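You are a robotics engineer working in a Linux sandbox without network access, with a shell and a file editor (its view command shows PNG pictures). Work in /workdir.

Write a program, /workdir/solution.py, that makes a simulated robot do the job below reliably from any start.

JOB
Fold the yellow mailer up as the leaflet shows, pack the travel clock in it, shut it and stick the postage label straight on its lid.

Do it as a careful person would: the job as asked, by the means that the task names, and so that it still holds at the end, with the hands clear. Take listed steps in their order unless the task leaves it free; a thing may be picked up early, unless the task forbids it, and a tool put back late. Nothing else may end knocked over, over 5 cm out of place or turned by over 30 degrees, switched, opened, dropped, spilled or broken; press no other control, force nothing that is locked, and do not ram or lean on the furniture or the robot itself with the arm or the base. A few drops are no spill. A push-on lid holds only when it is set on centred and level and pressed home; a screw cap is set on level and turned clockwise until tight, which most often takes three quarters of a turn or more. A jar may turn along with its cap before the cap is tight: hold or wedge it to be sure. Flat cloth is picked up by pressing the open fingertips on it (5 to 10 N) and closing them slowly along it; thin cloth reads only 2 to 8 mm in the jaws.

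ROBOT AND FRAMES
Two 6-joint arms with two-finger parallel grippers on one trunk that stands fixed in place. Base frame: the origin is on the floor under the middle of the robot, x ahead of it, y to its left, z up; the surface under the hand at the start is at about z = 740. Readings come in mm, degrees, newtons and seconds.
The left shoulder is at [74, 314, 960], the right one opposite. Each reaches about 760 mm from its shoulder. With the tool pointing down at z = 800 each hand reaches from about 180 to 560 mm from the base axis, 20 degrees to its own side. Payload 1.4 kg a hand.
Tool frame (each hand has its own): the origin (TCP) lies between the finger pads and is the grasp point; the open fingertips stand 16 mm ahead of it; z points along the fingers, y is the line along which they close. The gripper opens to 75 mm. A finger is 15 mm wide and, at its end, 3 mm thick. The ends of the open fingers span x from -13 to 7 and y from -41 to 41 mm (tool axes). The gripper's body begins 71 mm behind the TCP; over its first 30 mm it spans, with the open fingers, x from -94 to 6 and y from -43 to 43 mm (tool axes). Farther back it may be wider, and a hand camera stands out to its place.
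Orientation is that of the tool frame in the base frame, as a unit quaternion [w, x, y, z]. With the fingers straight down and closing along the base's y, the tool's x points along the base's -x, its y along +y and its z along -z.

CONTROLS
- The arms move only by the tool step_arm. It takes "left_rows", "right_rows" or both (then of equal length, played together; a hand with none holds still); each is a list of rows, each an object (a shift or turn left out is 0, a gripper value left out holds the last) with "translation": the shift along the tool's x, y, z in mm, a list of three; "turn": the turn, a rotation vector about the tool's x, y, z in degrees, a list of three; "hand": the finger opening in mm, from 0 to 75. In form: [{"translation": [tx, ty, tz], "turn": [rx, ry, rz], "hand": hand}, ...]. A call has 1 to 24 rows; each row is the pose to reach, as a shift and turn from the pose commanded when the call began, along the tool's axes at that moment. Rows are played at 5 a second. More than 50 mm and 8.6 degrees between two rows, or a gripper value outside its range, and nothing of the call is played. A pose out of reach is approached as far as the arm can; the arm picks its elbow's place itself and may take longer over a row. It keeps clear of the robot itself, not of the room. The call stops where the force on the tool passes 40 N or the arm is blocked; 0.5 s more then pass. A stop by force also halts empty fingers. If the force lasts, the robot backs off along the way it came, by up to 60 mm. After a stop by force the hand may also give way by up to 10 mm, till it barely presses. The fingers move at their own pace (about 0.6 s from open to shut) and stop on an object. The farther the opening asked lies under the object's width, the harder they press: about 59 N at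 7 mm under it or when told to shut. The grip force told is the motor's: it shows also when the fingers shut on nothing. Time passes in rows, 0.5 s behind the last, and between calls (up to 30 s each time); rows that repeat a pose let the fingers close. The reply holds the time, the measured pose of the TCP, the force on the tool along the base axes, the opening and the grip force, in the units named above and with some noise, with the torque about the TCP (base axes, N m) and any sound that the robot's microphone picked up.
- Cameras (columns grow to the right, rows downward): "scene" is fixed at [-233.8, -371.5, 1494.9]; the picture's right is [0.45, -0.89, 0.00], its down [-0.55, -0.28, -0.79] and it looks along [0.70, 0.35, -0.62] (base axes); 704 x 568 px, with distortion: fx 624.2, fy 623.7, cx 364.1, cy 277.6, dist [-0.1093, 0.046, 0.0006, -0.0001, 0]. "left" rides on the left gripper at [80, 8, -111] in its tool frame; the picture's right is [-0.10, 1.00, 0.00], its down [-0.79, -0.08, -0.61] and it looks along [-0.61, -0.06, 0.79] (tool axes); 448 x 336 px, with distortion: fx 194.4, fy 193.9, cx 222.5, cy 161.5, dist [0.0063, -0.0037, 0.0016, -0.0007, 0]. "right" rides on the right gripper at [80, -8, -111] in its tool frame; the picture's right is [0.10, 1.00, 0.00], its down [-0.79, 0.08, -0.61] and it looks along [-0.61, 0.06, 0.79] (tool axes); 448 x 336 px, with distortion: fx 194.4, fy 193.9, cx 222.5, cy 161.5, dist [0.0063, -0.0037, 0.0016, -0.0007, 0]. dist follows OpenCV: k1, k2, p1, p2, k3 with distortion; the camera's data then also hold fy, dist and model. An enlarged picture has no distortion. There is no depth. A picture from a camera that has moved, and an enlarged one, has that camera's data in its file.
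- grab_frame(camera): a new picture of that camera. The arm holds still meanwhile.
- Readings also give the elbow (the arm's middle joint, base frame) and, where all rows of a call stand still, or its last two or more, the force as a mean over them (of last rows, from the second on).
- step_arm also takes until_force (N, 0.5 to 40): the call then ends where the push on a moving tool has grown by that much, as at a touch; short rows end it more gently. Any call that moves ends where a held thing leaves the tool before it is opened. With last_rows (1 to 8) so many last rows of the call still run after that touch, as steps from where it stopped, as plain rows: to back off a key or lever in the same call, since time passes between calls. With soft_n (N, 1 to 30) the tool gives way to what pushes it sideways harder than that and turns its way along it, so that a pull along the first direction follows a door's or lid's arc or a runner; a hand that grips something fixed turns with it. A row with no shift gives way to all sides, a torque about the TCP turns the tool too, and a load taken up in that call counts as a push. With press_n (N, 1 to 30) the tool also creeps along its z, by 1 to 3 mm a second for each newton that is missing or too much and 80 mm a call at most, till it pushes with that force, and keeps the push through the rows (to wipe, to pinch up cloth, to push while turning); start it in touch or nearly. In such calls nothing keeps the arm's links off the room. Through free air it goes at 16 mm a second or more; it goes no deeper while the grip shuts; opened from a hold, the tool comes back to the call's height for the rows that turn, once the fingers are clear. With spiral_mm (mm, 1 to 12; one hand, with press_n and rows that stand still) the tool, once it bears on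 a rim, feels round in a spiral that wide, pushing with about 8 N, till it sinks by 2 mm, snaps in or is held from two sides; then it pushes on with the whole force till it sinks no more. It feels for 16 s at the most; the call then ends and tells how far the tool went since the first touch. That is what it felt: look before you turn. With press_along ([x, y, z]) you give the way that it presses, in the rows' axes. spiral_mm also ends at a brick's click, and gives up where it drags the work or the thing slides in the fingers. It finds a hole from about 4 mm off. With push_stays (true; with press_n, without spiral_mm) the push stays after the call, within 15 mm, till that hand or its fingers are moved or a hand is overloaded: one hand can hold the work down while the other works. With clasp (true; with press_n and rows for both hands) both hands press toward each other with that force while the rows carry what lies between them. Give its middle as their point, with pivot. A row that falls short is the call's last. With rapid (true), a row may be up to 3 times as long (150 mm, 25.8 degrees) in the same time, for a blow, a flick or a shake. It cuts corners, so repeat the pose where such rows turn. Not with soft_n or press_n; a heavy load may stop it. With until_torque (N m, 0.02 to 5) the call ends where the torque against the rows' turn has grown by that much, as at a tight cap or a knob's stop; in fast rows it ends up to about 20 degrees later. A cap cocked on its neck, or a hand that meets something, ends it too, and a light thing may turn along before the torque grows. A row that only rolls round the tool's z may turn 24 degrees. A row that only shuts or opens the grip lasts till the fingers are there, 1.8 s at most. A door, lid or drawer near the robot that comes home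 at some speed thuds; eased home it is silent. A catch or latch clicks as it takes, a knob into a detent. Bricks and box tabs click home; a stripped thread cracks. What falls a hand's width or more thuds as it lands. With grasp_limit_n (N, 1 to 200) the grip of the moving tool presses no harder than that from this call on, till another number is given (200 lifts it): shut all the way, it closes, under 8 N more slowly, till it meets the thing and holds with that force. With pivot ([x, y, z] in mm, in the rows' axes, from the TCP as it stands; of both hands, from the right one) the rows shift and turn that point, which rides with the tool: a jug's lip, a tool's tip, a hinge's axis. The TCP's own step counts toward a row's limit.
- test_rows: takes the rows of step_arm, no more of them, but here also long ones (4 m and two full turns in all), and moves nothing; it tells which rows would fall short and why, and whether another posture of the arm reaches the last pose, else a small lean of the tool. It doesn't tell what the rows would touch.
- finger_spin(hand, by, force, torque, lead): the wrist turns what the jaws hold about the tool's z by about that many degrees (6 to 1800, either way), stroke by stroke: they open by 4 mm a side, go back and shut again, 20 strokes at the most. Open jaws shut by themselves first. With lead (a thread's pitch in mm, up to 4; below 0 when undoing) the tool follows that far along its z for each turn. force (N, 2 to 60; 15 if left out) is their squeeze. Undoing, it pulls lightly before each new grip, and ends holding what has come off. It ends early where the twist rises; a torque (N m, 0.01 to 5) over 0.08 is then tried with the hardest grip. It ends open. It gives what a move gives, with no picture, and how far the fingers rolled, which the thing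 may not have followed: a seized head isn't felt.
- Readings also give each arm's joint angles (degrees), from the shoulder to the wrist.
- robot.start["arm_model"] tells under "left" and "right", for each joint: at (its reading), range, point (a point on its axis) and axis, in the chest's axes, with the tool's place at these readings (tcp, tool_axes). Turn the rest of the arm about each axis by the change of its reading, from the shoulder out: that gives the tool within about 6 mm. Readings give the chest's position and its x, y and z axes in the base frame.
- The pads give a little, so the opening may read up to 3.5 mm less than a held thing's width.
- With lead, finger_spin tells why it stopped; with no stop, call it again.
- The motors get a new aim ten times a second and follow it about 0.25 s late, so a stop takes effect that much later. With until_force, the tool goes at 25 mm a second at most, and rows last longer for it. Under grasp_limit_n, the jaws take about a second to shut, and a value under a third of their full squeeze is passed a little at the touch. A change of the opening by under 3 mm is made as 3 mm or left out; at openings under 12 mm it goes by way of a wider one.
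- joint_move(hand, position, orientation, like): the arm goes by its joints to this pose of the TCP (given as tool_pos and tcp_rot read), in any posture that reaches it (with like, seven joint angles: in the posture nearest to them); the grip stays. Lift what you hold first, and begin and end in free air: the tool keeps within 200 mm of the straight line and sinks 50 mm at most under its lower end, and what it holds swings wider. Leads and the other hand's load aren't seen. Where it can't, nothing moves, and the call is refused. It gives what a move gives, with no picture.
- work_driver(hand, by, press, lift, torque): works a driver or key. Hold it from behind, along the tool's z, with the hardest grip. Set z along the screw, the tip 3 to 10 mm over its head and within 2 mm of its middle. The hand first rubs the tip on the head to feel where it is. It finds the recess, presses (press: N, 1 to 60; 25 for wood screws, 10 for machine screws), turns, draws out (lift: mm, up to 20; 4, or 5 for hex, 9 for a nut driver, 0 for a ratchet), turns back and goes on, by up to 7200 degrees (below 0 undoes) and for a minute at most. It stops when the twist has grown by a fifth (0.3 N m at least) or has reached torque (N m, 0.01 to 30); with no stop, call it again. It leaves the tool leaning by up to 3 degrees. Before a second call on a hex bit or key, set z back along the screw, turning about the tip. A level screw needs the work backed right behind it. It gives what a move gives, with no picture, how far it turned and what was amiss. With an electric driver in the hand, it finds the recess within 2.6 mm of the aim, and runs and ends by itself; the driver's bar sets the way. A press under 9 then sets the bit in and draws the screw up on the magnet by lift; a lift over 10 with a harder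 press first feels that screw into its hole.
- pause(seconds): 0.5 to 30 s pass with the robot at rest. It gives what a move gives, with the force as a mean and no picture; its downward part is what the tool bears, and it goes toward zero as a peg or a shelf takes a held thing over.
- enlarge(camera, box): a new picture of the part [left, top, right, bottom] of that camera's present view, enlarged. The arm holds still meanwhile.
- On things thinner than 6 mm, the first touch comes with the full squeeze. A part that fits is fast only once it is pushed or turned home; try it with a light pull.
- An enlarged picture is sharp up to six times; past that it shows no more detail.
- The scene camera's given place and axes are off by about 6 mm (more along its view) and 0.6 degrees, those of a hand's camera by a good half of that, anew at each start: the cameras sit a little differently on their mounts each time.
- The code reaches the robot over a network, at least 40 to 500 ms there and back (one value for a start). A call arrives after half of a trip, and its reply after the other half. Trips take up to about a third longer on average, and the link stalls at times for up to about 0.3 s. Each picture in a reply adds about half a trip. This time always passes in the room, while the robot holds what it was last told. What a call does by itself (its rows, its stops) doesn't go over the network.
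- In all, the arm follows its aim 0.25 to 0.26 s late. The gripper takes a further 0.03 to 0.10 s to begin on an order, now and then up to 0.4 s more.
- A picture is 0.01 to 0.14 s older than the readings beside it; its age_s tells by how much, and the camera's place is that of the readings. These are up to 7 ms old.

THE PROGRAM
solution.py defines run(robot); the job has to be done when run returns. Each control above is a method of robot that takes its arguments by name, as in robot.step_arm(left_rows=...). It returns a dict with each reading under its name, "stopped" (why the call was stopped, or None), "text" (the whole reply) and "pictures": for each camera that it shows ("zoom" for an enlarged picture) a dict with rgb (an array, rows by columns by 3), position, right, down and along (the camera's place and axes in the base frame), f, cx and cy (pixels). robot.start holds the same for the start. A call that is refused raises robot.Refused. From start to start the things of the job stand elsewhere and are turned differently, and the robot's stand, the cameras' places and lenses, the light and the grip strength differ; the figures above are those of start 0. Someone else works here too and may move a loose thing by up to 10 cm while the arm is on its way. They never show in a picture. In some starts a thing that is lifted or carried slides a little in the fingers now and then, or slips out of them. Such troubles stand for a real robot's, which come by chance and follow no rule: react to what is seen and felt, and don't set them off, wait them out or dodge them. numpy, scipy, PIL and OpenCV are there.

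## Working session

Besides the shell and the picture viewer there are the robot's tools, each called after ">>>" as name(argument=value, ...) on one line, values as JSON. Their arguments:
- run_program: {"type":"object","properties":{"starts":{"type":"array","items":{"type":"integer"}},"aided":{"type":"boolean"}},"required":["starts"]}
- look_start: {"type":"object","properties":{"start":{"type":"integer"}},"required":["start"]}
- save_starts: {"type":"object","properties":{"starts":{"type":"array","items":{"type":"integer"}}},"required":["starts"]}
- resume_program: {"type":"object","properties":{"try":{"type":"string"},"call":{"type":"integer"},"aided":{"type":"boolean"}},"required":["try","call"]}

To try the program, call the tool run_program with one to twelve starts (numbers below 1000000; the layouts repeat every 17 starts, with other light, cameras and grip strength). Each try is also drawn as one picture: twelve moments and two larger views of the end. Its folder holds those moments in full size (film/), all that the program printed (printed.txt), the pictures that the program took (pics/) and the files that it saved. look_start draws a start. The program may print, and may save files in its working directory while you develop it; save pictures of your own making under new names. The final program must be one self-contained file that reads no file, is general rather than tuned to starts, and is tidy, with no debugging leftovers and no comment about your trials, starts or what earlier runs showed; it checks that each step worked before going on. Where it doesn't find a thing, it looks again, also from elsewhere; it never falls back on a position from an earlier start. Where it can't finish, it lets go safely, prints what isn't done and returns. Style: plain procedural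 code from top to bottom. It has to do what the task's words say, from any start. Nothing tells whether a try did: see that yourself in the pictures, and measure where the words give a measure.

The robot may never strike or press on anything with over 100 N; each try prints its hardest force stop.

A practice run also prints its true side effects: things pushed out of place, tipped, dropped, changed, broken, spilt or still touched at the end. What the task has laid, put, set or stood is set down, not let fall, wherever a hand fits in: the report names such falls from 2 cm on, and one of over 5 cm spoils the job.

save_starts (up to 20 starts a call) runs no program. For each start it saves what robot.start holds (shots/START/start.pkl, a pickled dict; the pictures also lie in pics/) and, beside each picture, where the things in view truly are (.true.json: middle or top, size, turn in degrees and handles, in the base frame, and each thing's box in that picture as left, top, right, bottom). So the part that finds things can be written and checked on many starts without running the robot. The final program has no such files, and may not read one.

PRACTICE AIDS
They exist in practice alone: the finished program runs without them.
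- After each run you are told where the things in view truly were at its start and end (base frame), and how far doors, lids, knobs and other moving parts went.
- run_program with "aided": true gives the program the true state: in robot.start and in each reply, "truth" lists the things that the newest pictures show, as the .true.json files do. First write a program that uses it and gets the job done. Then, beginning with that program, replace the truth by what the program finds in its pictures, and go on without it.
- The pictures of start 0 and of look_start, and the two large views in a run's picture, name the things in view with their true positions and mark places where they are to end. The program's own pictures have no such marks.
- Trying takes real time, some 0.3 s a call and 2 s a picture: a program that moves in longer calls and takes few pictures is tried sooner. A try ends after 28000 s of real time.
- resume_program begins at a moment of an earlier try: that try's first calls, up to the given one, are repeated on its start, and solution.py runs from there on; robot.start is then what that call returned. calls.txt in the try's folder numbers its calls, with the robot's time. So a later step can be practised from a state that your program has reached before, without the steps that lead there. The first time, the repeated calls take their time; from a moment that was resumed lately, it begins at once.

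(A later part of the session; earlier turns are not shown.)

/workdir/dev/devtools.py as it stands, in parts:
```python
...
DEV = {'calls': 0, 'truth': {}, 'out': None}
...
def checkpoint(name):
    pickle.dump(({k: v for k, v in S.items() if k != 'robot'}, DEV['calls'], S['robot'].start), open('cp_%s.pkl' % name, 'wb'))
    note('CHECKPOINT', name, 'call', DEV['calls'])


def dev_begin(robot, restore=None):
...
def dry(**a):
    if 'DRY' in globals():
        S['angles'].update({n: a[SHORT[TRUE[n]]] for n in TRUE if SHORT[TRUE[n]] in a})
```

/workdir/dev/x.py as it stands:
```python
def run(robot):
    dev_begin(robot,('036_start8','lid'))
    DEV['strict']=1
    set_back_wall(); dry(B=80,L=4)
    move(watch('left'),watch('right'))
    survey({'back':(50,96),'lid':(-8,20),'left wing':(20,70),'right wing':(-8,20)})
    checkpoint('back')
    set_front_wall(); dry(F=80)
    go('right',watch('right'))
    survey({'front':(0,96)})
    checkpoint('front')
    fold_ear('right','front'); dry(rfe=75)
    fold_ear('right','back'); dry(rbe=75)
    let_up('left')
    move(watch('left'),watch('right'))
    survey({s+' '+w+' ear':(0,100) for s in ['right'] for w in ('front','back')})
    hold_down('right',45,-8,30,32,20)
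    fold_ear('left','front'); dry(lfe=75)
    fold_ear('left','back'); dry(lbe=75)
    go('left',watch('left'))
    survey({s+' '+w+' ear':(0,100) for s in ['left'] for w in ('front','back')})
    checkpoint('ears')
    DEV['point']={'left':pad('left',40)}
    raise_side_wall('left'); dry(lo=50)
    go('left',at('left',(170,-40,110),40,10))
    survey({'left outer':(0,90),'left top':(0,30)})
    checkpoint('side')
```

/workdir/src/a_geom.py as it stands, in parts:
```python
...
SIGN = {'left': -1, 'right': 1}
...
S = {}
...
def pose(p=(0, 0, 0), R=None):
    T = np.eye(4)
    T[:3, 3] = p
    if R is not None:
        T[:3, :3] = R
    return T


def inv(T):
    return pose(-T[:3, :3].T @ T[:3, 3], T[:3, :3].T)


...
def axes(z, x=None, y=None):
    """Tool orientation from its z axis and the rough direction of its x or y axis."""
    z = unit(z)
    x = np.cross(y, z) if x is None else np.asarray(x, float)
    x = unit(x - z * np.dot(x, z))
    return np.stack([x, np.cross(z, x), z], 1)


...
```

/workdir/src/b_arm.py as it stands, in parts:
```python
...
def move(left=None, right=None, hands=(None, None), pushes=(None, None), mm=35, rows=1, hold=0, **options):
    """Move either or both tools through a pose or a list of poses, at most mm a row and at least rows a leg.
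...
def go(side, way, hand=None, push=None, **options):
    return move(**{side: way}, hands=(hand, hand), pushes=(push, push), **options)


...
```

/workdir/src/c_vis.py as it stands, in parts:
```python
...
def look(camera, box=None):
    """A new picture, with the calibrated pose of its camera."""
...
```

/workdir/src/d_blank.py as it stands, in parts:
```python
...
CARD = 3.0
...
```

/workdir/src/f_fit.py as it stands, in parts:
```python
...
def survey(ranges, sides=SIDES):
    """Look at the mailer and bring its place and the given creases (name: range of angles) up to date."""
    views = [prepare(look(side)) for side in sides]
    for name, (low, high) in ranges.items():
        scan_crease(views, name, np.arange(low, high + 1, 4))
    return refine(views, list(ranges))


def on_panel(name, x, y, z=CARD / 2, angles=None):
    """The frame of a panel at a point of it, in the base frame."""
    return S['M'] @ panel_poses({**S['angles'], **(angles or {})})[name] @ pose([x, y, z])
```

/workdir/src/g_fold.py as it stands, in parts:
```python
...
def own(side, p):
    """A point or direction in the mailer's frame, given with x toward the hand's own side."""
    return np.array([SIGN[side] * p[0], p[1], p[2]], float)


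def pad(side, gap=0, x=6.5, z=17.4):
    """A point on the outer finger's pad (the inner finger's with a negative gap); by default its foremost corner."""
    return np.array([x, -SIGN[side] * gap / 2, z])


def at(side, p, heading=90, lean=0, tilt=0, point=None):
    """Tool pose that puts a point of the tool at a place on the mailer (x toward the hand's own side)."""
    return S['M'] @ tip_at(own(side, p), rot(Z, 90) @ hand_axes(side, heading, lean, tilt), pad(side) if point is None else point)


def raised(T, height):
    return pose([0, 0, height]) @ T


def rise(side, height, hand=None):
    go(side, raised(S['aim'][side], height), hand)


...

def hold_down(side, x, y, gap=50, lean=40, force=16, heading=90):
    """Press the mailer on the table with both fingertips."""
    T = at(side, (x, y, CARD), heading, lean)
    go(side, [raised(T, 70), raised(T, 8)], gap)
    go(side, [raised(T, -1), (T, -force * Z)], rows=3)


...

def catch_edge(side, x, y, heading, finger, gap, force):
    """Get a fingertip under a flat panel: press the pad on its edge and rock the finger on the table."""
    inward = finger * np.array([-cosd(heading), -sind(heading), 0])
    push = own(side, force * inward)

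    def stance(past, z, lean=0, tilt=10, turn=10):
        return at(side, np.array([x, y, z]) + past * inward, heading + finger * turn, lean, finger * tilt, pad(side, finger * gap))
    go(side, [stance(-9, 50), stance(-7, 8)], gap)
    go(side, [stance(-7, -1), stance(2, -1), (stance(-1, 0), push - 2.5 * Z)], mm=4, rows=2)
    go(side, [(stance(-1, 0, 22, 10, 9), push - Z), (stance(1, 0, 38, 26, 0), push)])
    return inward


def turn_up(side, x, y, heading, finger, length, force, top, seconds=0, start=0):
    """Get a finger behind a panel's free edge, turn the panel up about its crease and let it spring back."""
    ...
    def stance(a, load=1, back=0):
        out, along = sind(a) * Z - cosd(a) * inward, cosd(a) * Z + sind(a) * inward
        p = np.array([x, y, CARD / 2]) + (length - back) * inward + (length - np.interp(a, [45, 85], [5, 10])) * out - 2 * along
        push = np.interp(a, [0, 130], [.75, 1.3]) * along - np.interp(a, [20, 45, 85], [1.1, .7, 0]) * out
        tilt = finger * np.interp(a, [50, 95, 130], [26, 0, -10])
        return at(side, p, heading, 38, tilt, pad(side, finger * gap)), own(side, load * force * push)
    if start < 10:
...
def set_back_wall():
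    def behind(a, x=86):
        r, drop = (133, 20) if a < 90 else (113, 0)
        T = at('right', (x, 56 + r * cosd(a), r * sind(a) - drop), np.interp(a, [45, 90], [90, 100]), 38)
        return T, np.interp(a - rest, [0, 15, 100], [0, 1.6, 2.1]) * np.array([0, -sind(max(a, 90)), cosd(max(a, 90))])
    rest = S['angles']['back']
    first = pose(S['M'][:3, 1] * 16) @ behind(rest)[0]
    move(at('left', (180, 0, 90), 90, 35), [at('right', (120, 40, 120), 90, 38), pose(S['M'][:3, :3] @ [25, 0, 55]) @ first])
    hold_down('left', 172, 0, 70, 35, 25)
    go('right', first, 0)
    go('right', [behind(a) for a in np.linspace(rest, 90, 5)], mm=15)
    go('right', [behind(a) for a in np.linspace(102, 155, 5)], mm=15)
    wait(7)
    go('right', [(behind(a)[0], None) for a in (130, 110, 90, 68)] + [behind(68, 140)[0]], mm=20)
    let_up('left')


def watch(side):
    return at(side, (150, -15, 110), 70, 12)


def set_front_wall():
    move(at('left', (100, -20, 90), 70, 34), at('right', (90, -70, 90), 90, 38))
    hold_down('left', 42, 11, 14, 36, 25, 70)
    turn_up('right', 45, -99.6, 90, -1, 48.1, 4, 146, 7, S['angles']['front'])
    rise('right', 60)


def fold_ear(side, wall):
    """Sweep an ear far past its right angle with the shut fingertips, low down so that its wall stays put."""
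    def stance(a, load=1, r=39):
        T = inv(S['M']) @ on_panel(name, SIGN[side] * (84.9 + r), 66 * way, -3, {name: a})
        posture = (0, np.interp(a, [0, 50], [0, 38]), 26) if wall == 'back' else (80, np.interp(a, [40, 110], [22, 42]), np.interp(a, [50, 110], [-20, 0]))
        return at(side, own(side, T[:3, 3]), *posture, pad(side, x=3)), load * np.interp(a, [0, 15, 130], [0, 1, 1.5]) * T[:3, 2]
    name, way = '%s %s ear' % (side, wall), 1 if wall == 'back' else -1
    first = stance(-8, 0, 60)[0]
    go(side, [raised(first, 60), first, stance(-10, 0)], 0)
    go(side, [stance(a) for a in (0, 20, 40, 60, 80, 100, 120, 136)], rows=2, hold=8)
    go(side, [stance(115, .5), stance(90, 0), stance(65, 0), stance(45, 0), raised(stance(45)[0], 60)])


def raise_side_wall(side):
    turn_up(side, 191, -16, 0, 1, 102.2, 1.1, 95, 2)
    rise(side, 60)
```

```bash
cd /workdir && ./nt | sed 's/ f([^)]*)//g' ; ./show - all 0-999 4 340
```

```text
runs/038_start8
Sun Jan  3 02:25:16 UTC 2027
#95 t141 L(-176.2 -1.6 95.0) e(-0.7 -1.6 0.2) o22.0 R(107.3 186.0 104.3) e(0.6 -1.9 -1.1) o49.9  M 358 56 741 y-91 t0 | B=30 lo=1 lw=47 
#96 t142 L(-168.9 -0.8 16.9) e(-1.5 -0.8 1.0) o69.6  | F=19 B=30 lo=1 lw=47 
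#97 t144 L(-170.8 -5.3 3.6) e(-3.3 -5.3 -4.3) o69.6  M 358 56 742 y-91 t0 | F=19 B=30 lw=47 
#98 t145 R(80.1 186.7 47.7) e(-1.7 -1.2 -2.7) o0.0  | F=19 B=30 lw=47 !rfeeder=6
#99 t148 R(79.2 48.3 119.2) e(-2.6 -7.0 1.1) o0.0  M 357 56 742 y-91 t0 | B=88 L=8 lw=47 ro=1 !rfeeder=6
#100 t151 R(82.0 -47.7 52.8) e(0.2 -0.5 -0.0) o0.0  | L=29 lbe=-4 lw=47 rbe=-4 rw=5 
#101 t158 R(82.1 -48.0 52.2) e(0.3 -0.9 -0.6) o0.0  | L=28 lbe=-7 lw=47 rbe=-7 rw=5 
#102 t162 R(137.9 104.1 107.1) e(2.1 -1.4 -1.3) o0.0  | L=14 lbe=-1 lw=47 rbe=-1 rw=2 
#103 t163 L(-167.9 -0.1 13.0) e(-0.4 -0.1 -0.9) o69.6 R(138.3 103.8 106.8) e(2.6 -1.7 -1.7) o0.0  | L=14 lbe=-1 lw=47 rbe=-1 rw=2 
#104 t164 L(-167.9 3.0 78.7) e(-0.5 3.0 0.8) o69.6  | L=14 lbe=-1 lw=47 rbe=-1 rw=2 
#105 t166 L(-144.6 -11.6 113.1) e(-0.3 1.3 0.4) o69.6 R(143.3 -15.3 112.5) e(-1.0 -2.4 -0.3) o0.0  | lbe=-1 lw=47 rbe=-1 rw=2 
  fit 0.58/532 d(-0.2 -0.8 0.2) B=81/ L=14/14 lw=46/47 rw=2/2
CHECKPOINT back call 107
#108 t168 L(-96.7 -17.7 95.4) e(-1.0 0.7 0.6) o69.6 R(85.7 -72.4 96.1) e(-0.0 -2.4 1.0) o0.0  M 358 55 741 y-91 t0 | F=19 L=14 lbe=-1 lw=47 rw=2 
#109 t169 L(-31.2 37.6 34.6) e(6.6 25.1 18.7) o14.2 R(86.0 -72.4 95.3) e(0.3 -2.4 0.2) o0.0  M 369 54 772 y-91 t36 | F=19 B=70 L=61 T=-1 lo=2 lbe=-1 lw=62 
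#110 t172 L(-42.8 10.0 2.1) e(-4.9 -2.5 -5.9) o13.9  M 350 60 741 y-97 t0 | F=19 B=44 L=40 lo=1 lw=48 
#111 t173 L(-43.6 10.6 1.9) e(-5.7 -1.9 -6.1) o13.9 R(35.9 -86.8 22.4) e(-4.9 1.1 5.6) o40.0  | F=4 B=44 L=40 lo=1 lw=48 
#112 t175 R(28.8 -47.3 47.3) e(-12.0 31.4 28.2) o40.0  | F=13 B=44 L=40 lo=1 lw=48 rbe=-1 
#113 t179 R(44.7 16.2 38.3) e(3.9 16.7 12.3) o40.0  | F=13 B=44 L=40 lo=1 lw=48 rbe=-1 rw=2 
#114 t181 R(50.9 15.6 14.4) e(10.2 16.0 -11.6) o40.0  | F=13 B=44 L=40 lo=1 lw=48 rbe=-1 rw=2 
#115 t188  | F=13 B=44 L=40 lo=1 lw=48 rbe=-1 rw=2 
#116 t191 R(41.2 -86.5 46.9) e(0.4 -0.8 0.5) o40.0  | F=13 B=44 L=40 lo=1 lw=48 
#117 t192 R(40.8 -83.9 108.4) e(0.0 1.8 2.0) o40.0  | F=13 B=44 L=40 lo=1 lw=48 rbe=-1 
#118 t194 R(145.5 -13.2 111.3) e(1.2 -0.2 -1.5) o40.0  | F=13 B=44 L=40 lo=1 lw=48 rw=2 
  fit 0.14/395 d(-4.7 0.7 2.2) F=22/13
CHECKPOINT front call 120
#121 t197 L(-31.9 22.1 9.8) e(0.7 9.0 1.8) o14.2 R(138.1 -67.3 9.7) e(18.0 2.3 10.8) o0.0  M 350 59 741 y-97 t0 | F=13 B=44 L=40 lo=1 lw=48 rbe=-1  stops so far: 1, th
stopped
```

View /workdir/pics/m.png

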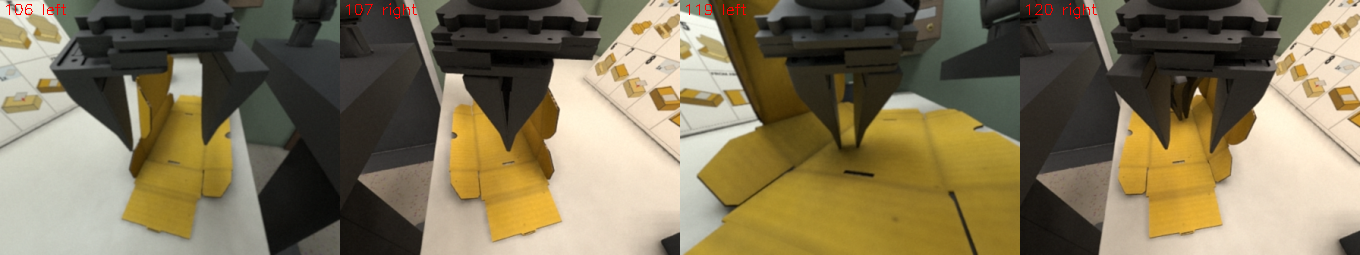

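```bash
cd /workdir && python3 - <<'E'
s=open('src/g_fold.py').read()
s=s.replace("np.linspace(102, 155, 5)","np.linspace(102, 148, 5)")
a=s.index('def hold_down'); b=s.index('def catch_edge')
s=s[:a]+'''def shifted(T, x=0, y=0, z=0):
    """A pose shifted along the mailer's axes."""
    return pose(S['M'][:3, :3] @ [x, y, z]) @ T


def hold_down(side, x, y, gap=50, lean=40, force=16, heading=90, before=0):
    """Press the mailer on the table with both fingertips, coming down that much before the place."""
    T = at(side, (x, y, CARD), heading, lean)
    go(side, [shifted(T, 0, -before, 70), shifted(T, 0, -before, 12), raised(T, 8)], gap)
    go(side, [raised(T, -1), (T, -force * Z)], rows=3)


def let_up(side, height=70, before=0):
    T = S['aim'][side]
    go(side, [(T, S['push'][side][2] / 2 * Z), T, raised(T, 3), raised(T, 8), shifted(T, 0, -before, 12), shifted(T, 0, -before, height)])


'''+s[b:]
s=s.replace("hold_down('left', 42, 11, 14, 36, 25, 70)","hold_down('left', 42, 11, 14, 36, 25, 70, 35)").replace("(100, -20, 90), 70, 34)","(100, -35, 90), 70, 34)")
s=s.replace("(150, -15, 110), 70, 12)","(160, -30, 110), 70, 12)")
open('src/g_fold.py','w').write(s)
s=open('dev/x.py').read()
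s=s.replace("let_up('left')","let_up('left',70,30)").replace("hold_down('right',45,-8,30,32,20)","hold_down('right',45,-12,30,32,20)").replace("B=80,L=4","B=80,L=7")
open('dev/x.py','w').write(s)
E
./dry x | grep -E 'lw|slab|hands|short|:T|:L' ; ./mk x
```

```text
run:4 set_back_wall:156 !r:L=-0 !r:rw=-3
run:8 set_front_wall:169 hold_down:38 !l:L=1 !l:lw=-3
run:8 set_front_wall:169 hold_down:39 !l:L=1 !l:lw=-3 !l:floor=1
run:8 set_front_wall:170 turn_up:78 !r:F=-1 !r:L=-2 !r:T=-2
run:14 let_up:44 !l:floor=1 !l:L=1 !l:lw=-3
run:19 fold_ear:183 !l:lbe=-2 !l:lw=-7
run:19 fold_ear:184 !l:lw=-6
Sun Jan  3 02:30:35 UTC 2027
```

>>> resume_program(try="036_start8", call=94, aided=true)

```text
start 8: the program ran to its end; ended at 274 s after 59 calls; force stops 0; side effects: lp mailer is still touched; picture: runs/039_start8/film.png
truly, at the start (base frame, mm): yellow mailer middle [394.0, 2.0, 741.0], turned -104.0 degrees; travel clock middle [454.0, 381.0, 752.0], turned -168.0 degrees; yellow mailer inside top [398.0, 1.0, 743.0], turned -104.0 degrees; postage label middle [493.0, -245.0, 815.0], turned -107.0 degrees; yellow mailer right inner wall middle [353.0, -159.0, 741.0], turned to 0.0 degrees (shut 90.0, open 0.0); yellow mailer right wall top middle [360.0, -134.0, 741.0], turned to 0.0 degrees (shut 90.0, open 0.0); yellow mailer right front ear middle [296.0, -84.0, 741.0], turned to -0.0 degrees (shut 90.0, open 0.0); yellow mailer right outer wall middle [367.0, -107.0, 741.0], turned to -0.0 degrees (shut 90.0, open 0.0); yellow mailer right back ear middle [440.0, -120.0, 741.0], turned to 0.0 degrees (shut 90.0, open 0.0); yellow mailer front wall middle [321.0, 20.0, 741.0], turned to 0.0 degrees (shut 90.0, open 0.0); yellow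 mailer back wall middle [467.0, -17.0, 741.0], turned to -0.0 degrees (shut 90.0, open 0.0); yellow mailer right lid wing middle [517.0, -126.0, 741.0], turned to 0.0 degrees (shut 90.0, open 0.0); label feeder middle [532.0, -257.0, 777.0], turned -107.0 degrees; yellow mailer lid middle [539.0, -35.0, 741.0], turned to -0.0 degrees (shut 90.0, open 0.0); yellow mailer left front ear middle [348.0, 124.0, 741.0], turned to -0.0 degrees (shut 90.0, open 0.0); yellow mailer left outer wall middle [422.0, 111.0, 741.0], turned to -0.0 degrees (shut 90.0, open 0.0)
truly, at the end (base frame, mm): yellow mailer middle [369.0, 56.0, 741.0], turned -91.0 degrees; travel clock middle [454.0, 381.0, 752.0], turned -168.0 degrees; yellow mailer inside top [373.0, 56.0, 743.0], turned -91.0 degrees; postage label middle [493.0, -245.0, 815.0], turned -107.0 degrees; yellow mailer front wall middle [314.0, 57.0, 765.0], turned to 80.4 degrees (shut 90.0, open 0.0); yellow mailer right outer wall middle [368.0, -56.0, 742.0], turned to 0.0 degrees (shut 90.0, open 0.0); yellow mailer right front ear middle [318.0, -49.0, 765.0], turned to 15.5 degrees (shut 90.0, open 0.0); yellow mailer back wall middle [428.0, 55.0, 765.0], turned to 73.0 degrees (shut 90.0, open 0.0); yellow mailer right back ear middle [426.0, -52.0, 763.0], turned to -0.4 degrees (shut 90.0, open 0.0); yellow mailer right wall top middle [367.0, -84.0, 742.0], turned to 0.6 degrees (shut 90.0, open 0.0); yellow mailer left front ear middle [323.0, 163.0, 765.0], turned to 18.5 degrees (shut 90.0, open 0.0); yellow mailer right inner wall middle [367.0, -110.0, 742.0], turned to -0.0 degrees (shut 90.0, open 0.0); yellow mailer lid middle [444.0, 55.0, 837.0], turned to 6.3 degrees (shut 90.0, open 0.0); yellow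 mailer right lid wing middle [442.0, -39.0, 838.0], turned to 1.4 degrees (shut 90.0, open 0.0); yellow mailer left lid wing middle [434.0, 144.0, 840.0], turned to 46.0 degrees (shut 90.0, open 0.0); yellow mailer left inner wall middle [372.0, 222.0, 743.0], turned to -1.1 degrees (shut 90.0, open 0.0)
truly, parts that move: yellow mailer right inner wall turns from 90 (shut) to 0 (open) degrees: 0 at the start, 0 to 0 on the way, -0 at the end; yellow mailer right wall top turns from 90 (shut) to 0 (open) degrees: 0 at the start, 0 to 0.6 on the way, 0.6 at the end; yellow mailer right front ear turns from 90 (shut) to 0 (open) degrees: -0 at the start, -3.9 to 33.6 on the way, 15.5 at the end; yellow mailer right outer wall turns from 90 (shut) to 0 (open) degrees: -0 at the start, -0 to -0 on the way, 0 at the end; yellow mailer right back ear turns from 90 (shut) to 0 (open) degrees: 0 at the start, -6.4 to 0.1 on the way, -0.4 at the end; yellow mailer front wall turns from 90 (shut) to 0 (open) degrees: 0 at the start, 0 to 136.4 on the way, 80.4 at the end; yellow mailer back wall turns from 90 (shut) to 0 (open) degrees: -0 at the start, -0 to 87.6 on the way, 73 at the end; yellow mailer right lid wing turns from 90 (shut) to 0 (open) degrees: 0 at the start, 0 to 4.8 on the way, 1.4 at the end
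```

```bash
cd /workdir && ./nt | sed 's/ f([^)]*)//g' ; ./show - all 0-999 4 340
```

```text
runs/039_start8
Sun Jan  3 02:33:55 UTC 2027
#95 t141 L(-175.9 -0.2 95.3) e(-0.4 -0.2 0.4) o22.0 R(108.7 186.7 104.2) e(1.9 -1.2 -1.2) o49.9  M 358 56 741 y-91 t0 | B=30 lo=1 lw=47 
#96 t142 L(-167.9 0.3 16.2) e(-0.4 0.3 0.4) o69.6  | F=19 B=30 lo=1 lw=47 
#97 t144 L(-170.5 -4.7 3.7) e(-3.0 -4.7 -4.2) o69.6  M 358 56 742 y-91 t0 | F=19 B=30 lw=47 
#98 t145 L(-170.5 -5.6 3.6) e(-3.1 -5.6 -4.2) o69.6 R(79.6 186.5 47.5) e(-2.2 -1.4 -2.9) o0.0  | F=19 B=30 lw=47 !rfeeder=6
#99 t148 R(79.5 48.5 118.7) e(-2.3 -6.8 0.6) o0.0  M 357 56 742 y-91 t0 | B=88 L=8 lw=47 !rfeeder=6
#100 t151 R(81.8 -43.8 63.7) e(-0.0 -3.2 -1.3) o0.0  | L=19 lbe=-3 lw=47 rbe=-3 rw=5 
#101 t158  | L=18 lbe=-6 lw=47 rbe=-6 rw=5 
#102 t162 R(136.3 104.1 107.7) e(0.5 -1.3 -0.8) o0.0  | B=81 L=7 lbe=-1 lw=47 rbe=-1 rw=2 
#103 t164 L(-168.7 1.1 78.5) e(-1.2 1.1 0.6) o69.6 R(137.6 103.9 107.2) e(1.9 -1.5 -1.2) o0.0  | B=81 L=7 lbe=-1 lw=47 rbe=-1 rw=2 
#104 t165 L(-154.6 -25.5 114.3) e(-0.3 2.4 1.6) o69.6 R(154.1 -29.5 110.9) e(-0.2 -1.6 -1.9) o0.0  | L=7 lbe=-1 lw=47 rbe=-1 rw=2 
  fit 0.61/462 d(-0.1 -0.3 0.1) B=80/ L=8/ lw=47/47 rw=2/2
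CHECKPOINT back call 106
#107 t167 L(-97.2 -33.9 95.0) e(-1.6 -0.5 0.2) o69.6 R(85.8 -70.6 95.6) e(0.0 -0.6 0.5) o0.0  | F=19 L=7 lbe=-1 lw=47 rw=2 
#108 t169 L(-36.9 13.1 17.0) e(1.0 0.6 1.1) o14.2  | F=19 B=80 L=7 lbe=-1 lw=46 rw=2 
#109 t172 L(-41.1 4.1 2.2) e(-3.2 -8.4 -5.8) o14.2  M 357 56 741 y-91 t0 | F=19 B=79 L=7 lbe=-1 lw=45 rw=2 
#110 t173 R(40.0 -89.0 16.6) e(-0.8 -1.1 -0.3) o40.0  | F=19 B=79 L=7 lbe=-1 lw=45 
#111 t175 R(36.8 -69.6 28.7) e(-4.0 9.1 9.7) o40.3  M 358 56 741 y-91 t0 | F=30 B=79 L=7 lbe=-1 lw=45 
#112 t180 R(41.0 -8.8 38.6) e(0.2 -8.3 12.6) o40.3  | F=123 B=79 L=7 lbe=-1 lw=45 rbe=-1 rw=2 
#113 t181 R(41.0 -1.7 29.7) e(0.3 -1.3 3.7) o40.3  | F=136 B=79 L=7 lfe=-3 lbe=-1 rfe=-3 rbe=-1 rw=2 
#114 t189  | F=136 B=79 L=7 lfe=-4 lbe=-1 rfe=-4 rbe=-1 rw=2 
#115 t191 R(41.3 -85.5 47.3) e(0.6 0.3 0.9) o40.0  | F=80 B=79 L=7 lfe=-1 lbe=-1 lw=45 rfe=-1 
#116 t192 R(38.3 -83.0 108.5) e(-2.4 2.8 2.1) o40.0  | F=80 B=79 L=7 lfe=-1 lbe=-1 lw=45 rfe=-1 rbe=-1 
#117 t194 R(153.7 -27.2 113.9) e(-0.6 0.8 1.1) o40.0  | F=80 B=79 L=7 lfe=-1 lbe=-1 lw=45 rfe=-1 rw=2 
  fit 0.41/417 d(-0.8 1.3 -0.2) F=78/80
CHECKPOINT front call 119
#120 t197 L(-40.5 2.7 2.1) e(-3.4 -8.4 -5.9) o14.2 R(120.3 -66.1 14.9) e(0.2 -0.3 -0.8) o0.0  | F=80 B=79 L=7 lfe=-1 lbe=-1 lw=45 rfe=-1 
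#121 t202 L(-48.9 4.3 1.0) e(-11.8 -6.7 -7.0) o14.2 R(96.3 -43.3 11.9) e(37.6 -18.8 -13.0) o0.0  M 364 65 741 y-89 t0 | F=95 B=79 L=7 lfe=-1 lbe=-1 lw=45 rfe=34 
#122 t204 R(113.2 -30.9 86.0) e(-0.1 0.1 3.1) o0.0  | F=80 B=79 L=7 lfe=-1 lbe=-1 lw=45 rfe=16 rw=1 
#123 t208 R(122.6 68.4 16.3) e(-0.5 0.3 1.2) o0.0  | F=80 B=79 lfe=-1 lbe=-1 lw=45 rw=1 !rfeeder=2
#124 t213 R(54.2 31.0 30.0) e(-7.1 5.3 6.1) o0.0  | F=80 B=79 lfe=-1 lbe=-1 lw=45 rfe=16 rw=1 
#125 t214  | F=80 B=79 lfe=-1 lbe=-1 lw=45 rfe=16 rw=1 
#126 t216 R(118.2 33.4 84.1) e(1.3 1.6 1.4) o0.0  | F=80 B=79 lfe=-1 lbe=-1 rfe=16 rw=1 
#127 t219 L(-37.9 -15.9 80.0) e(-0.8 3.0 2.0) o14.2 R(118.6 33.4 85.3) e(1.7 1.7 2.6) o0.0  | F=80 B=79 L=7 lfe=-1 lw=45 rfe=16 rw=1 
#128 t222 L(-153.1 -25.3 113.8) e(1.2 2.6 1.1) o14.2 R(153.5 -29.1 111.5) e(-0.8 -1.2 -1.3) o0.0  | lfe=-1 lbe=-1 lw=45 rfe=16 rw=1 
  fit 0.41/433 d(-9.1 4.9 2.9) rfe=21/16 rbe=-2/-0
#131 t224 L(-145.2 -23.2 113.9) e(1.5 2.3 1.2) o14.2 R(38.6 -15.1 15.2) e(-1.6 -3.1 -0.4) o29.9  | F=80 B=79 L=7 lfe=-1 lw=45 rfe=16 rw=1 
#132 t226 R(43.5 -17.1 4.5) e(3.3 -5.1 -3.2) o29.9  | F=80 B=79 L=7 lfe=-1 lw=45 rfe=16 rw=1 
#133 t228 L(-121.5 -64.5 14.5) e(-1.3 1.3 -1.2) o0.0  | F=80 B=79 L=7 lfe=-1 rfe=16 rw=1 
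#134 t234 L(-94.8 -39.3 13.2) e(-36.1 -14.9 -11.6) o0.0 R(49.9 -15.9 4.4) e(9.7 -3.9 -3.2) o29.9  M 369 56 741 y-91 t0 | F=94 B=78 L=6 lfe=39 lbe=-1 rfe=16 
#135 t236 L(-113.8 -30.0 86.0) e(-0.4 1.0 3.1) o0.0  | F=80 B=78 L=6 lfe=18 lw=45 rfe=16 
#136 t240 L(-122.6 70.3 17.0) e(0.5 2.2 1.9) o0.0  | F=80 B=78 lfe=18 lbe=-1 lw=45 rfe=16 
#137 t244 L(-56.8 33.6 28.2) e(4.4 7.9 4.4) o0.0  | F=80 B=73 lfe=18 lbe=-1 lw=46 rfe=16 
#138 t246  | F=80 B=73 lfe=18 lbe=-1 lw=46 rfe=16 
#139 t248 L(-117.6 33.5 82.4) e(-0.7 1.8 -0.3) o0.0  | F=80 B=73 lfe=18 lbe=-1 lw=46 rfe=16 
#140 t250 L(-155.0 -26.6 111.8) e(-0.7 1.3 -0.9) o0.0  | F=80 B=73 L=6 lfe=18 lw=46 rfe=16 rw=1 
  fit 0.41/357 d(10.3 1.6 -3.6) lfe=23/18 lbe=-8/
CHECKPOINT ears call 142
#143 t254 L(-199.0 -15.1 7.0) e(-1.0 0.9 -1.0) o40.0 R(40.5 -15.1 4.5) e(9.8 -3.4 -3.1) o29.9  | F=80 B=73 L=6 lfe=18 lbe=-1 rfe=16 
#144 t256 L(-193.7 -16.9 0.6) e(-1.7 -0.9 0.6) o40.3  | F=80 B=73 L=6 lfe=18 lbe=-1 rfe=16 
#145 t258 L(-189.3 -16.8 0.7) e(0.7 -0.8 0.7) o40.3  | F=80 B=73 L=6 lo=2 lt=1 li=1 lfe=18 lbe=-1 rfe=16 
#146 t263 L(-133.0 -13.6 87.2) e(-50.3 2.4 -6.4) o40.0  | F=80 B=73 lt=3 li=-1 lfe=18 lbe=-1 lw=46 rfe=16 
#147 t266 L(-74.1 -14.1 95.4) e(8.6 1.9 1.9) o40.0  | F=80 B=73 L=6 lfe=18 lbe=-1 lw=46 rfe=16 rw=1 
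#148 t268  | F=80 B=73 L=6 lfe=18 lbe=-1 lw=46 rfe=16 rw=1 
#149 t271 L(-193.6 -14.0 53.5) e(-0.4 2.0 0.4) o40.0  | F=80 B=73 lt=3 li=-1 lfe=18 lbe=-1 lw=46 rfe=16 
#150 t272 L(-194.4 -13.5 115.0) e(-1.2 2.5 1.9) o40.0  | F=80 B=73 L=6 lt=3 li=-1 lfe=18 lw=46 rfe=16 rw=1 
#151 t274 L(-185.3 -26.2 110.9) e(-0.0 1.0 0.9) o40.0  | F=80 B=73 L=6 lt=3 li=-1 lfe=18 lw=46 rfe=16 rw=1 
  fit 0.44/310 d(-0.2 2.6 0.9) lo=-1/ lt=3/
CHECKPOINT side call 153
```

View /workdir/pics/m.png

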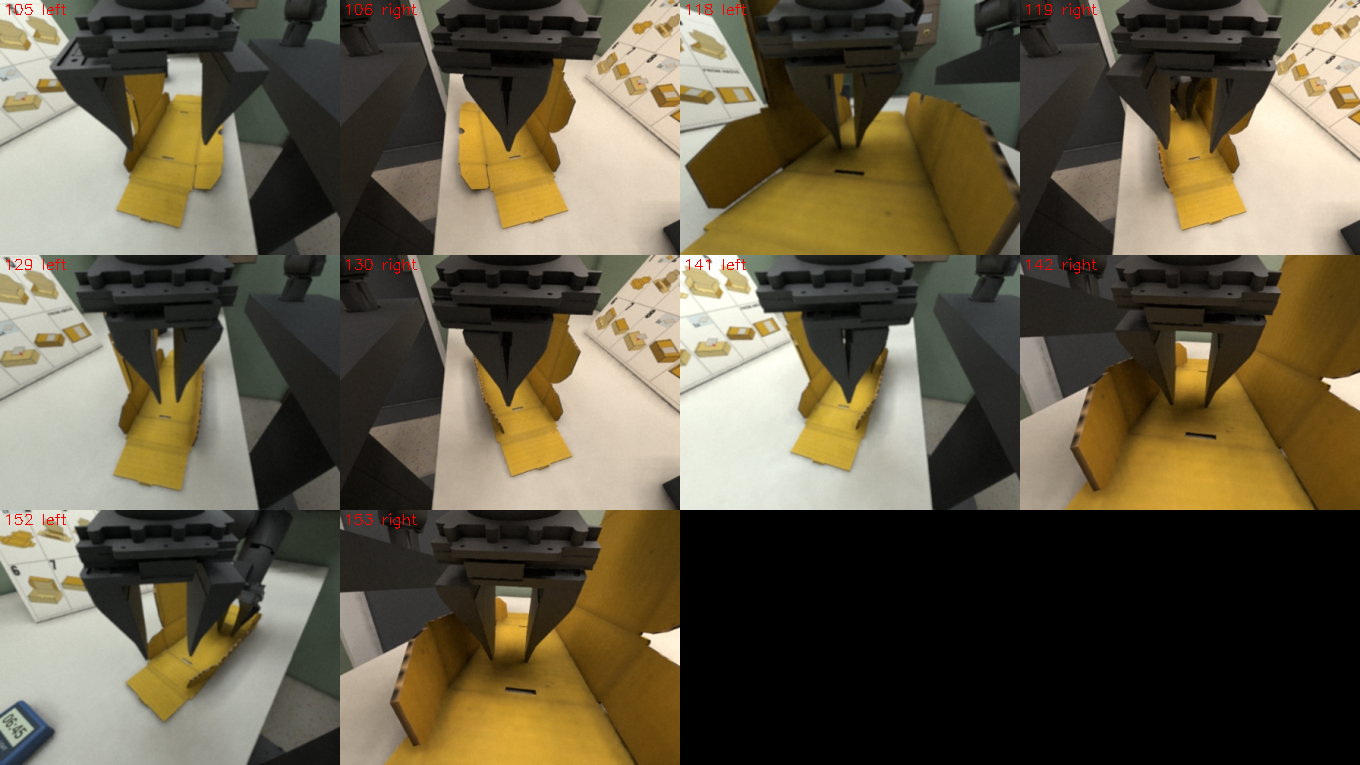

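```bash
cd /workdir && python3 - <<'E'
s=open('src/g_fold.py').read()
s=s.replace("push = np.interp(a, [0, 130], [.75, 1.3]) * along - np.interp(a, [20, 45, 85], [1.1, .7, 0]) * out","push = force * np.interp(a, [0, 130], [.75, 1.3]) * along - np.interp(a, [20, 45, 85], [3.5, 2.2, 0]) * out")
s=s.replace("own(side, load * force * push)","own(side, load * push)")
a=s.index('def watch'); b=s.index('def set_front_wall')
s=s[:a]+'''def watch(side, target=(70, 0, 25), heading=45, lean=28, distance=120):
    """Tool pose from which the hand's camera sees a place past the fingertips."""
    return at(side, target, heading, lean, point=[0, 0, 16 + distance])


'''+s[b:]
a=s.index('def fold_ear')
s=s[:a]+'''def fold_ear(side, wall):
    """Sweep an ear far past its right angle with a fingertip, low down so that its wall stays put."""
    def stance(a, load=1, r=39):
        T = inv(S['M']) @ on_panel(name, SIGN[side] * (84.9 + r), np.interp(a, [0, 70], [63, 70]) * way, -2, {name: a})
        if wall == 'back':
            posture = 0, np.interp(a, [0, 50], [0, 38]), 26
        else:
            posture = 85, np.interp(a, [0, 80], [20, 44]), np.interp(a, [60, 120], [-27, 0])
        return at(side, own(side, T[:3, 3]), *posture, pad(side, -gap, 3)), load * np.interp(a, [0, 15, 130], [0, 1, 1.5]) * T[:3, 2]
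    name, way, gap = '%s %s ear' % (side, wall), 1 if wall == 'back' else -1, 0 if wall == 'back' else 36
    first = stance(-8, 0, 58)[0]
    go(side, [raised(first, 60), first, stance(-10, 0)], gap)
    go(side, [stance(a) for a in (0, 20, 40)], rows=2)
    look(side)
    go(side, [stance(a) for a in (60, 80, 100, 120, 136)], rows=2, hold=8)
    go(side, [stance(115, .5), stance(90, 0), stance(65, 0), stance(45, 0), raised(stance(45)[0], 60)])


def raise_side_wall(side):
    turn_up(side, 191, -16, 0, 1, 102.2, 1.1, 95, 2)
    rise(side, 60)


'''
open('src/g_fold.py','w').write(s)
E
cat > dev/x.py <<'E'
def ear(side,w):
    fold_ear(side,w); dry(**{side[0]+w[0]+'e':75})
    go(side,watch(side,(95,0,25),60),75)
    survey({side+' '+w+' ear':(0,100)},[side])
    if S['angles'][side+' '+w+' ear']<55: raise SystemExit
def run(robot):
    dev_begin(robot,('039_start8','front'))
    DEV['strict']=1
    ear('right','front'); ear('right','back')
    let_up('left',70,30)
    move(watch('left'),watch('right'),hands=(75,75))
    survey({'front':(60,90),'back':(60,90)})
    go('left',watch('left',(95,0,25),60))
    hold_down('right',45,-12,30,32,20)
    ear('left','front'); ear('left','back')
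    checkpoint('ears')
    DEV['point']={'left':pad('left',40)}
    raise_side_wall('left'); dry(lo=50)
    go('left',watch('left',(120,0,35),30))
    survey({'left outer':(0,90),'left top':(0,30)},['left'])
    checkpoint('side')
E
./dry x | grep -E 'lw|slab|hands|short|:T|:L|:F' ; ./mk x
```

```text
run:10 let_up:44 !l:floor=1 !l:L=1 !l:lw=-1
run:15 ear:2 fold_ear:189 !l:lw=-6
run:15 ear:2 fold_ear:190 !l:lw=-4
run:15 ear:2 fold_ear:189 !l:lw=-7
run:15 ear:2 fold_ear:190 !l:lw=-4
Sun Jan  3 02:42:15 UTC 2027
```

```bash
cd /workdir && sed -i "s/posture = 85, np.interp(a, \[0, 80\], \[20, 44\]), np.interp(a, \[60, 120\], \[-27, 0\])/posture = 88, np.interp(a, [0, 80], [20, 44]), np.interp(a, [60, 120], [-27, -12])/; s/else 36$/else 32/" src/g_fold.py; ./dry x | grep -E 'lw|slab|hands|short|:T|:L|:F' ; ./mk x
```

```text
run:10 let_up:44 !l:floor=1 !l:L=1 !l:lw=-1
run:15 ear:2 fold_ear:189 !l:lw=-7
run:15 ear:2 fold_ear:190 !l:lw=-4
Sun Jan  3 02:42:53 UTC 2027
```

>>> resume_program(try="039_start8", call=119, aided=true)

```text
start 8: the program ran to its end; ended at 279 s after 45 calls; force stops 0; side effects: lp mailer is still touched; picture: runs/040_start8/film.png
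truly, at the start (base frame, mm): yellow mailer middle [394.0, 2.0, 741.0], turned -104.0 degrees; travel clock middle [454.0, 381.0, 752.0], turned -168.0 degrees; yellow mailer inside top [398.0, 1.0, 743.0], turned -104.0 degrees; postage label middle [493.0, -245.0, 815.0], turned -107.0 degrees; yellow mailer right inner wall middle [353.0, -159.0, 741.0], turned to 0.0 degrees (shut 90.0, open 0.0); yellow mailer right wall top middle [360.0, -134.0, 741.0], turned to 0.0 degrees (shut 90.0, open 0.0); yellow mailer right front ear middle [296.0, -84.0, 741.0], turned to -0.0 degrees (shut 90.0, open 0.0); yellow mailer right outer wall middle [367.0, -107.0, 741.0], turned to -0.0 degrees (shut 90.0, open 0.0); yellow mailer right back ear middle [440.0, -120.0, 741.0], turned to 0.0 degrees (shut 90.0, open 0.0); yellow mailer front wall middle [321.0, 20.0, 741.0], turned to 0.0 degrees (shut 90.0, open 0.0); yellow mailer back wall middle [467.0, -17.0, 741.0], turned to -0.0 degrees (shut 90.0, open 0.0); yellow mailer right lid wing middle [517.0, -126.0, 741.0], turned to 0.0 degrees (shut 90.0, open 0.0); label feeder middle [532.0, -257.0, 777.0], turned -107.0 degrees; yellow mailer lid middle [539.0, -35.0, 741.0], turned to -0.0 degrees (shut 90.0, open 0.0); yellow mailer left front ear middle [348.0, 124.0, 741.0], turned to -0.0 degrees (shut 90.0, open 0.0); yellow mailer left outer wall middle [422.0, 111.0, 741.0], turned to -0.0 degrees (shut 90.0, open 0.0)
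truly, at the end (base frame, mm): yellow mailer middle [358.0, 56.0, 741.0], turned -91.0 degrees; travel clock middle [454.0, 381.0, 752.0], turned -168.0 degrees; yellow mailer inside top [362.0, 56.0, 743.0], turned -91.0 degrees; postage label middle [493.0, -245.0, 815.0], turned -107.0 degrees; yellow mailer right front ear middle [320.0, -32.0, 769.0], turned to 79.8 degrees (shut 90.0, open 0.0); yellow mailer right back ear middle [396.0, -35.0, 771.0], turned to 76.9 degrees (shut 90.0, open 0.0); yellow mailer front wall middle [300.0, 57.0, 764.0], turned to 75.3 degrees (shut 90.0, open 0.0); yellow mailer right outer wall middle [355.0, -56.0, 741.0], turned to 0.0 degrees (shut 90.0, open 0.0); yellow mailer back wall middle [418.0, 55.0, 764.0], turned to 68.0 degrees (shut 90.0, open 0.0); yellow mailer right wall top middle [355.0, -84.0, 742.0], turned to 0.2 degrees (shut 90.0, open 0.0); yellow mailer left inner wall middle [361.0, 198.0, 798.0], turned to 1.1 degrees (shut 90.0, open 0.0); yellow mailer right inner wall middle [354.0, -110.0, 742.0], turned to -0.0 degrees (shut 90.0, open 0.0); yellow mailer right lid wing middle [439.0, -40.0, 835.0], turned to 1.4 degrees (shut 90.0, open 0.0); yellow mailer lid middle [441.0, 54.0, 834.0], turned to 6.2 degrees (shut 90.0, open 0.0); yellow mailer left wall top middle [360.0, 181.0, 778.0], turned to 1.1 degrees (shut 90.0, open 0.0); yellow mailer left front ear middle [323.0, 146.0, 769.0], turned to 79.7 degrees (shut 90.0, open 0.0)
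truly, parts that move: yellow mailer right inner wall turns from 90 (shut) to 0 (open) degrees: 0 at the start, 0 to 0 on the way, -0 at the end; yellow mailer right wall top turns from 90 (shut) to 0 (open) degrees: 0 at the start, 0 to 0.2 on the way, 0.2 at the end; yellow mailer right front ear turns from 90 (shut) to 0 (open) degrees: -0 at the start, -3.9 to 147 on the way, 79.8 at the end; yellow mailer right outer wall turns from 90 (shut) to 0 (open) degrees: -0 at the start, -0 to -0 on the way, 0 at the end; yellow mailer right back ear turns from 90 (shut) to 0 (open) degrees: 0 at the start, -6.4 to 142.3 on the way, 76.9 at the end; yellow mailer front wall turns from 90 (shut) to 0 (open) degrees: 0 at the start, 0 to 136.4 on the way, 75.3 at the end; yellow mailer back wall turns from 90 (shut) to 0 (open) degrees: -0 at the start, -0 to 87.6 on the way, 68 at the end; yellow mailer right lid wing turns from 90 (shut) to 0 (open) degrees: 0 at the start, 0 to 4.8 on the way, 1.4 at the end
```

```bash
cd /workdir && ./nt | sed 's/ f([^)]*)//g' ; ./show - all 0-999 4 340
```

```text
runs/040_start8
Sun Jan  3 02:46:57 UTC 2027
#120 t197 L(-40.4 2.6 2.0) e(-3.3 -8.5 -5.9) o14.2 R(121.4 -49.8 19.7) e(0.6 0.7 -0.4) o31.9  M 358 56 741 y-91 t0 | F=80 B=79 L=7 lfe=-1 lbe=-1 lw=45 rfe=-1 
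#121 t198 R(120.0 -26.9 23.7) e(4.3 -7.3 -7.2) o32.2  | F=80 B=79 lfe=-1 lbe=-1 lw=45 rfe=28 rbe=-1 
#123 t203 R(55.3 -16.2 30.6) e(-3.3 -5.0 -1.3) o31.9  | F=77 B=79 lfe=-1 lbe=-1 lw=45 rfe=147 rbe=-1 rw=1 
#124 t205 R(113.4 -16.8 93.5) e(-0.3 0.3 1.5) o31.9  | F=75 B=79 L=7 lfe=-1 lbe=-1 lw=45 rfe=80 rw=1 
#125 t206 R(144.4 -28.2 130.8) e(0.6 -0.0 -0.2) o74.5  | F=75 B=79 L=7 lfe=-1 lbe=-1 lw=45 rfe=80 rw=1 
  fit 0.38/226 d(1.7 -4.8 1.9) rfe=86/80
#127 t210 L(-41.9 8.7 2.0) e(-3.7 -8.4 -5.9) o14.2 R(121.0 69.2 12.6) e(-2.3 2.6 0.4) o0.0  | F=75 B=79 lfe=-1 lbe=-1 lw=45 rbe=-1 rw=1 
#128 t212 R(114.7 35.3 26.2) e(-3.5 1.2 3.0) o0.0  | F=75 B=81 lfe=-1 lbe=-1 rfe=80 rbe=49 rw=1 
#130 t216 R(55.4 31.2 32.2) e(-5.1 4.1 4.6) o0.0  | F=75 B=72 L=6 lfe=-1 lbe=-1 lw=44 rfe=80 rbe=142 rw=1 
#131 t218 R(115.5 32.2 85.3) e(-0.7 0.8 1.1) o0.0  | F=75 B=72 lfe=-1 lbe=-1 lw=44 rfe=80 rbe=77 rw=1 
#132 t220 R(142.6 -29.0 132.7) e(-1.2 -0.9 1.7) o74.8  | F=75 B=72 L=6 lfe=-1 lbe=-1 lw=44 rfe=80 rbe=77 rw=1 
  fit 0.39/231 d(-1.8 -1.1 0.2) rbe=74/77
#134 t223 L(-36.6 -9.5 78.7) e(-0.2 2.2 0.7) o14.2 R(144.3 -28.5 132.6) e(-1.2 -1.0 1.6) o74.8  | F=75 B=72 L=6 lfe=-1 lbe=-1 lw=44 rfe=80 rbe=77 rw=1 
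#135 t224 L(-108.3 -38.3 132.8) e(1.6 1.5 1.8) o74.5 R(107.0 -39.2 130.9) e(-2.8 0.6 -0.1) o74.8  | F=75 lfe=-1 lw=44 rfe=80 rbe=77 rw=1 
  fit 0.60/661 d(-0.0 4.8 -1.5) F=79/75 B=69/
#138 t226 L(-142.8 -26.9 132.2) e(1.0 1.3 1.2) o74.5 R(108.2 -41.1 130.9) e(-2.8 0.6 -0.1) o74.8  | lfe=-1 lbe=-1 lw=44 rfe=80 rbe=77 rw=1 
#139 t228 R(42.3 -12.7 15.1) e(2.1 -0.7 -0.6) o29.9  | F=75 B=72 L=6 lfe=-1 lw=44 rfe=80 rbe=77 rw=1 
#140 t230 R(46.6 -17.0 3.4) e(6.4 -5.0 -4.2) o30.2  | F=75 B=72 L=6 lfe=-1 lw=44 rfe=80 rbe=77 rw=1 
#141 t233 L(-121.5 -51.2 19.4) e(-0.7 -0.8 -0.8) o31.9  | F=75 B=72 lfe=-1 lbe=-1 rfe=80 rbe=77 
#142 t235 L(-116.8 -23.3 26.0) e(-1.1 -4.1 -4.6) o31.9  | F=78 B=72 lfe=39 lbe=-1 lw=44 rfe=80 rbe=77 
#144 t239 L(-57.9 -17.4 29.4) e(0.8 -6.7 -2.1) o31.6  | F=76 B=72 lfe=147 lbe=-1 lw=44 rfe=80 rbe=77 
#145 t241 L(-113.6 -17.0 91.1) e(0.1 -0.3 -0.5) o31.9  | F=75 B=72 lfe=80 lbe=-1 lw=44 rfe=80 rbe=77 
#146 t243 L(-143.5 -27.1 131.8) e(0.3 1.1 0.9) o75.1  | F=75 B=72 L=6 lfe=80 lw=44 rfe=80 rbe=77 rw=1 
  fit 0.57/284 d(-0.7 -2.6 -1.1) lfe=87/80
#148 t246 L(-124.2 69.6 11.2) e(-0.9 1.5 1.3) o0.0 R(47.5 -13.4 3.4) e(6.4 -4.8 -4.2) o30.2  | F=75 B=72 lfe=80 lbe=1 lw=44 rfe=80 rbe=77 
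#149 t248 L(-117.4 37.3 26.2) e(0.8 -0.6 -0.1) o0.0  | F=75 B=82 lfe=80 lbe=44 lw=44 rfe=80 rbe=77 
#151 t252 L(-58.7 34.8 33.0) e(1.9 3.1 1.1) o0.0  | F=75 B=68 L=6 lfe=80 lbe=141 lw=45 rfe=80 rbe=77 
#152 t254 L(-116.7 37.0 88.7) e(-0.5 1.6 0.8) o0.0  | F=75 B=68 lfe=80 lbe=76 lw=45 rfe=80 rbe=77 
#153 t256 L(-143.6 -26.0 134.0) e(0.2 2.2 3.0) o75.1  | F=75 B=68 L=6 lfe=80 lbe=76 lw=45 rfe=80 rbe=77 rw=1 
  fit 0.45/290 d(3.0 1.1 0.1) lbe=73/76
CHECKPOINT ears call 154
#155 t259 L(-197.8 -15.6 7.4) e(0.2 0.4 -0.6) o40.0 R(44.5 -14.5 3.4) e(6.4 -4.8 -4.2) o30.2  | F=75 B=68 lfe=80 lbe=76 rfe=80 rbe=77 
#156 t262 L(-194.3 -15.8 0.6) e(-2.3 0.2 0.6) o40.3  | F=75 B=68 lfe=80 lbe=76 rfe=80 rbe=77 
#157 t264 L(-190.0 -16.3 0.7) e(0.0 -0.3 0.7) o40.3  | F=75 B=68 lo=2 lt=1 lfe=80 lbe=76 rfe=80 rbe=77 
#158 t268 L(-136.2 -18.2 82.4) e(-53.5 -2.2 -11.1) o40.0  | F=75 B=68 lo=53 lt=10 li=8 lfe=80 lbe=76 lw=45 rfe=80 rbe=77 
#159 t271 L(-81.2 -14.9 94.0) e(1.6 1.1 0.5) o40.0  | F=75 B=68 lo=90 lt=8 li=7 lfe=90 lbe=90 lw=45 rfe=80 rbe=77 
#160 t274  | F=75 B=68 lo=90 lt=8 li=7 lfe=90 lbe=90 lw=45 rfe=80 rbe=77 
#161 t276 L(-193.2 -14.8 54.0) e(0.0 1.2 0.9) o40.0  | F=75 B=68 lo=45 lt=1 li=1 lfe=80 lbe=76 rfe=80 rbe=77 
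#162 t278 L(-193.4 -14.2 115.1) e(-0.2 1.8 1.9) o40.0  | F=75 B=68 L=6 lt=1 li=1 lw=45 rfe=80 rbe=77 rw=1 
#163 t279 L(-168.4 -42.5 138.0) e(-0.4 0.7 1.3) o40.0  | F=75 B=68 L=6 lt=1 li=1 lfe=80 rfe=80 rbe=77 rw=1 
  fit 0.45/407 d(-3.2 1.6 0.8) lo=45/ lt=4/1
CHECKPOINT side call 164
```

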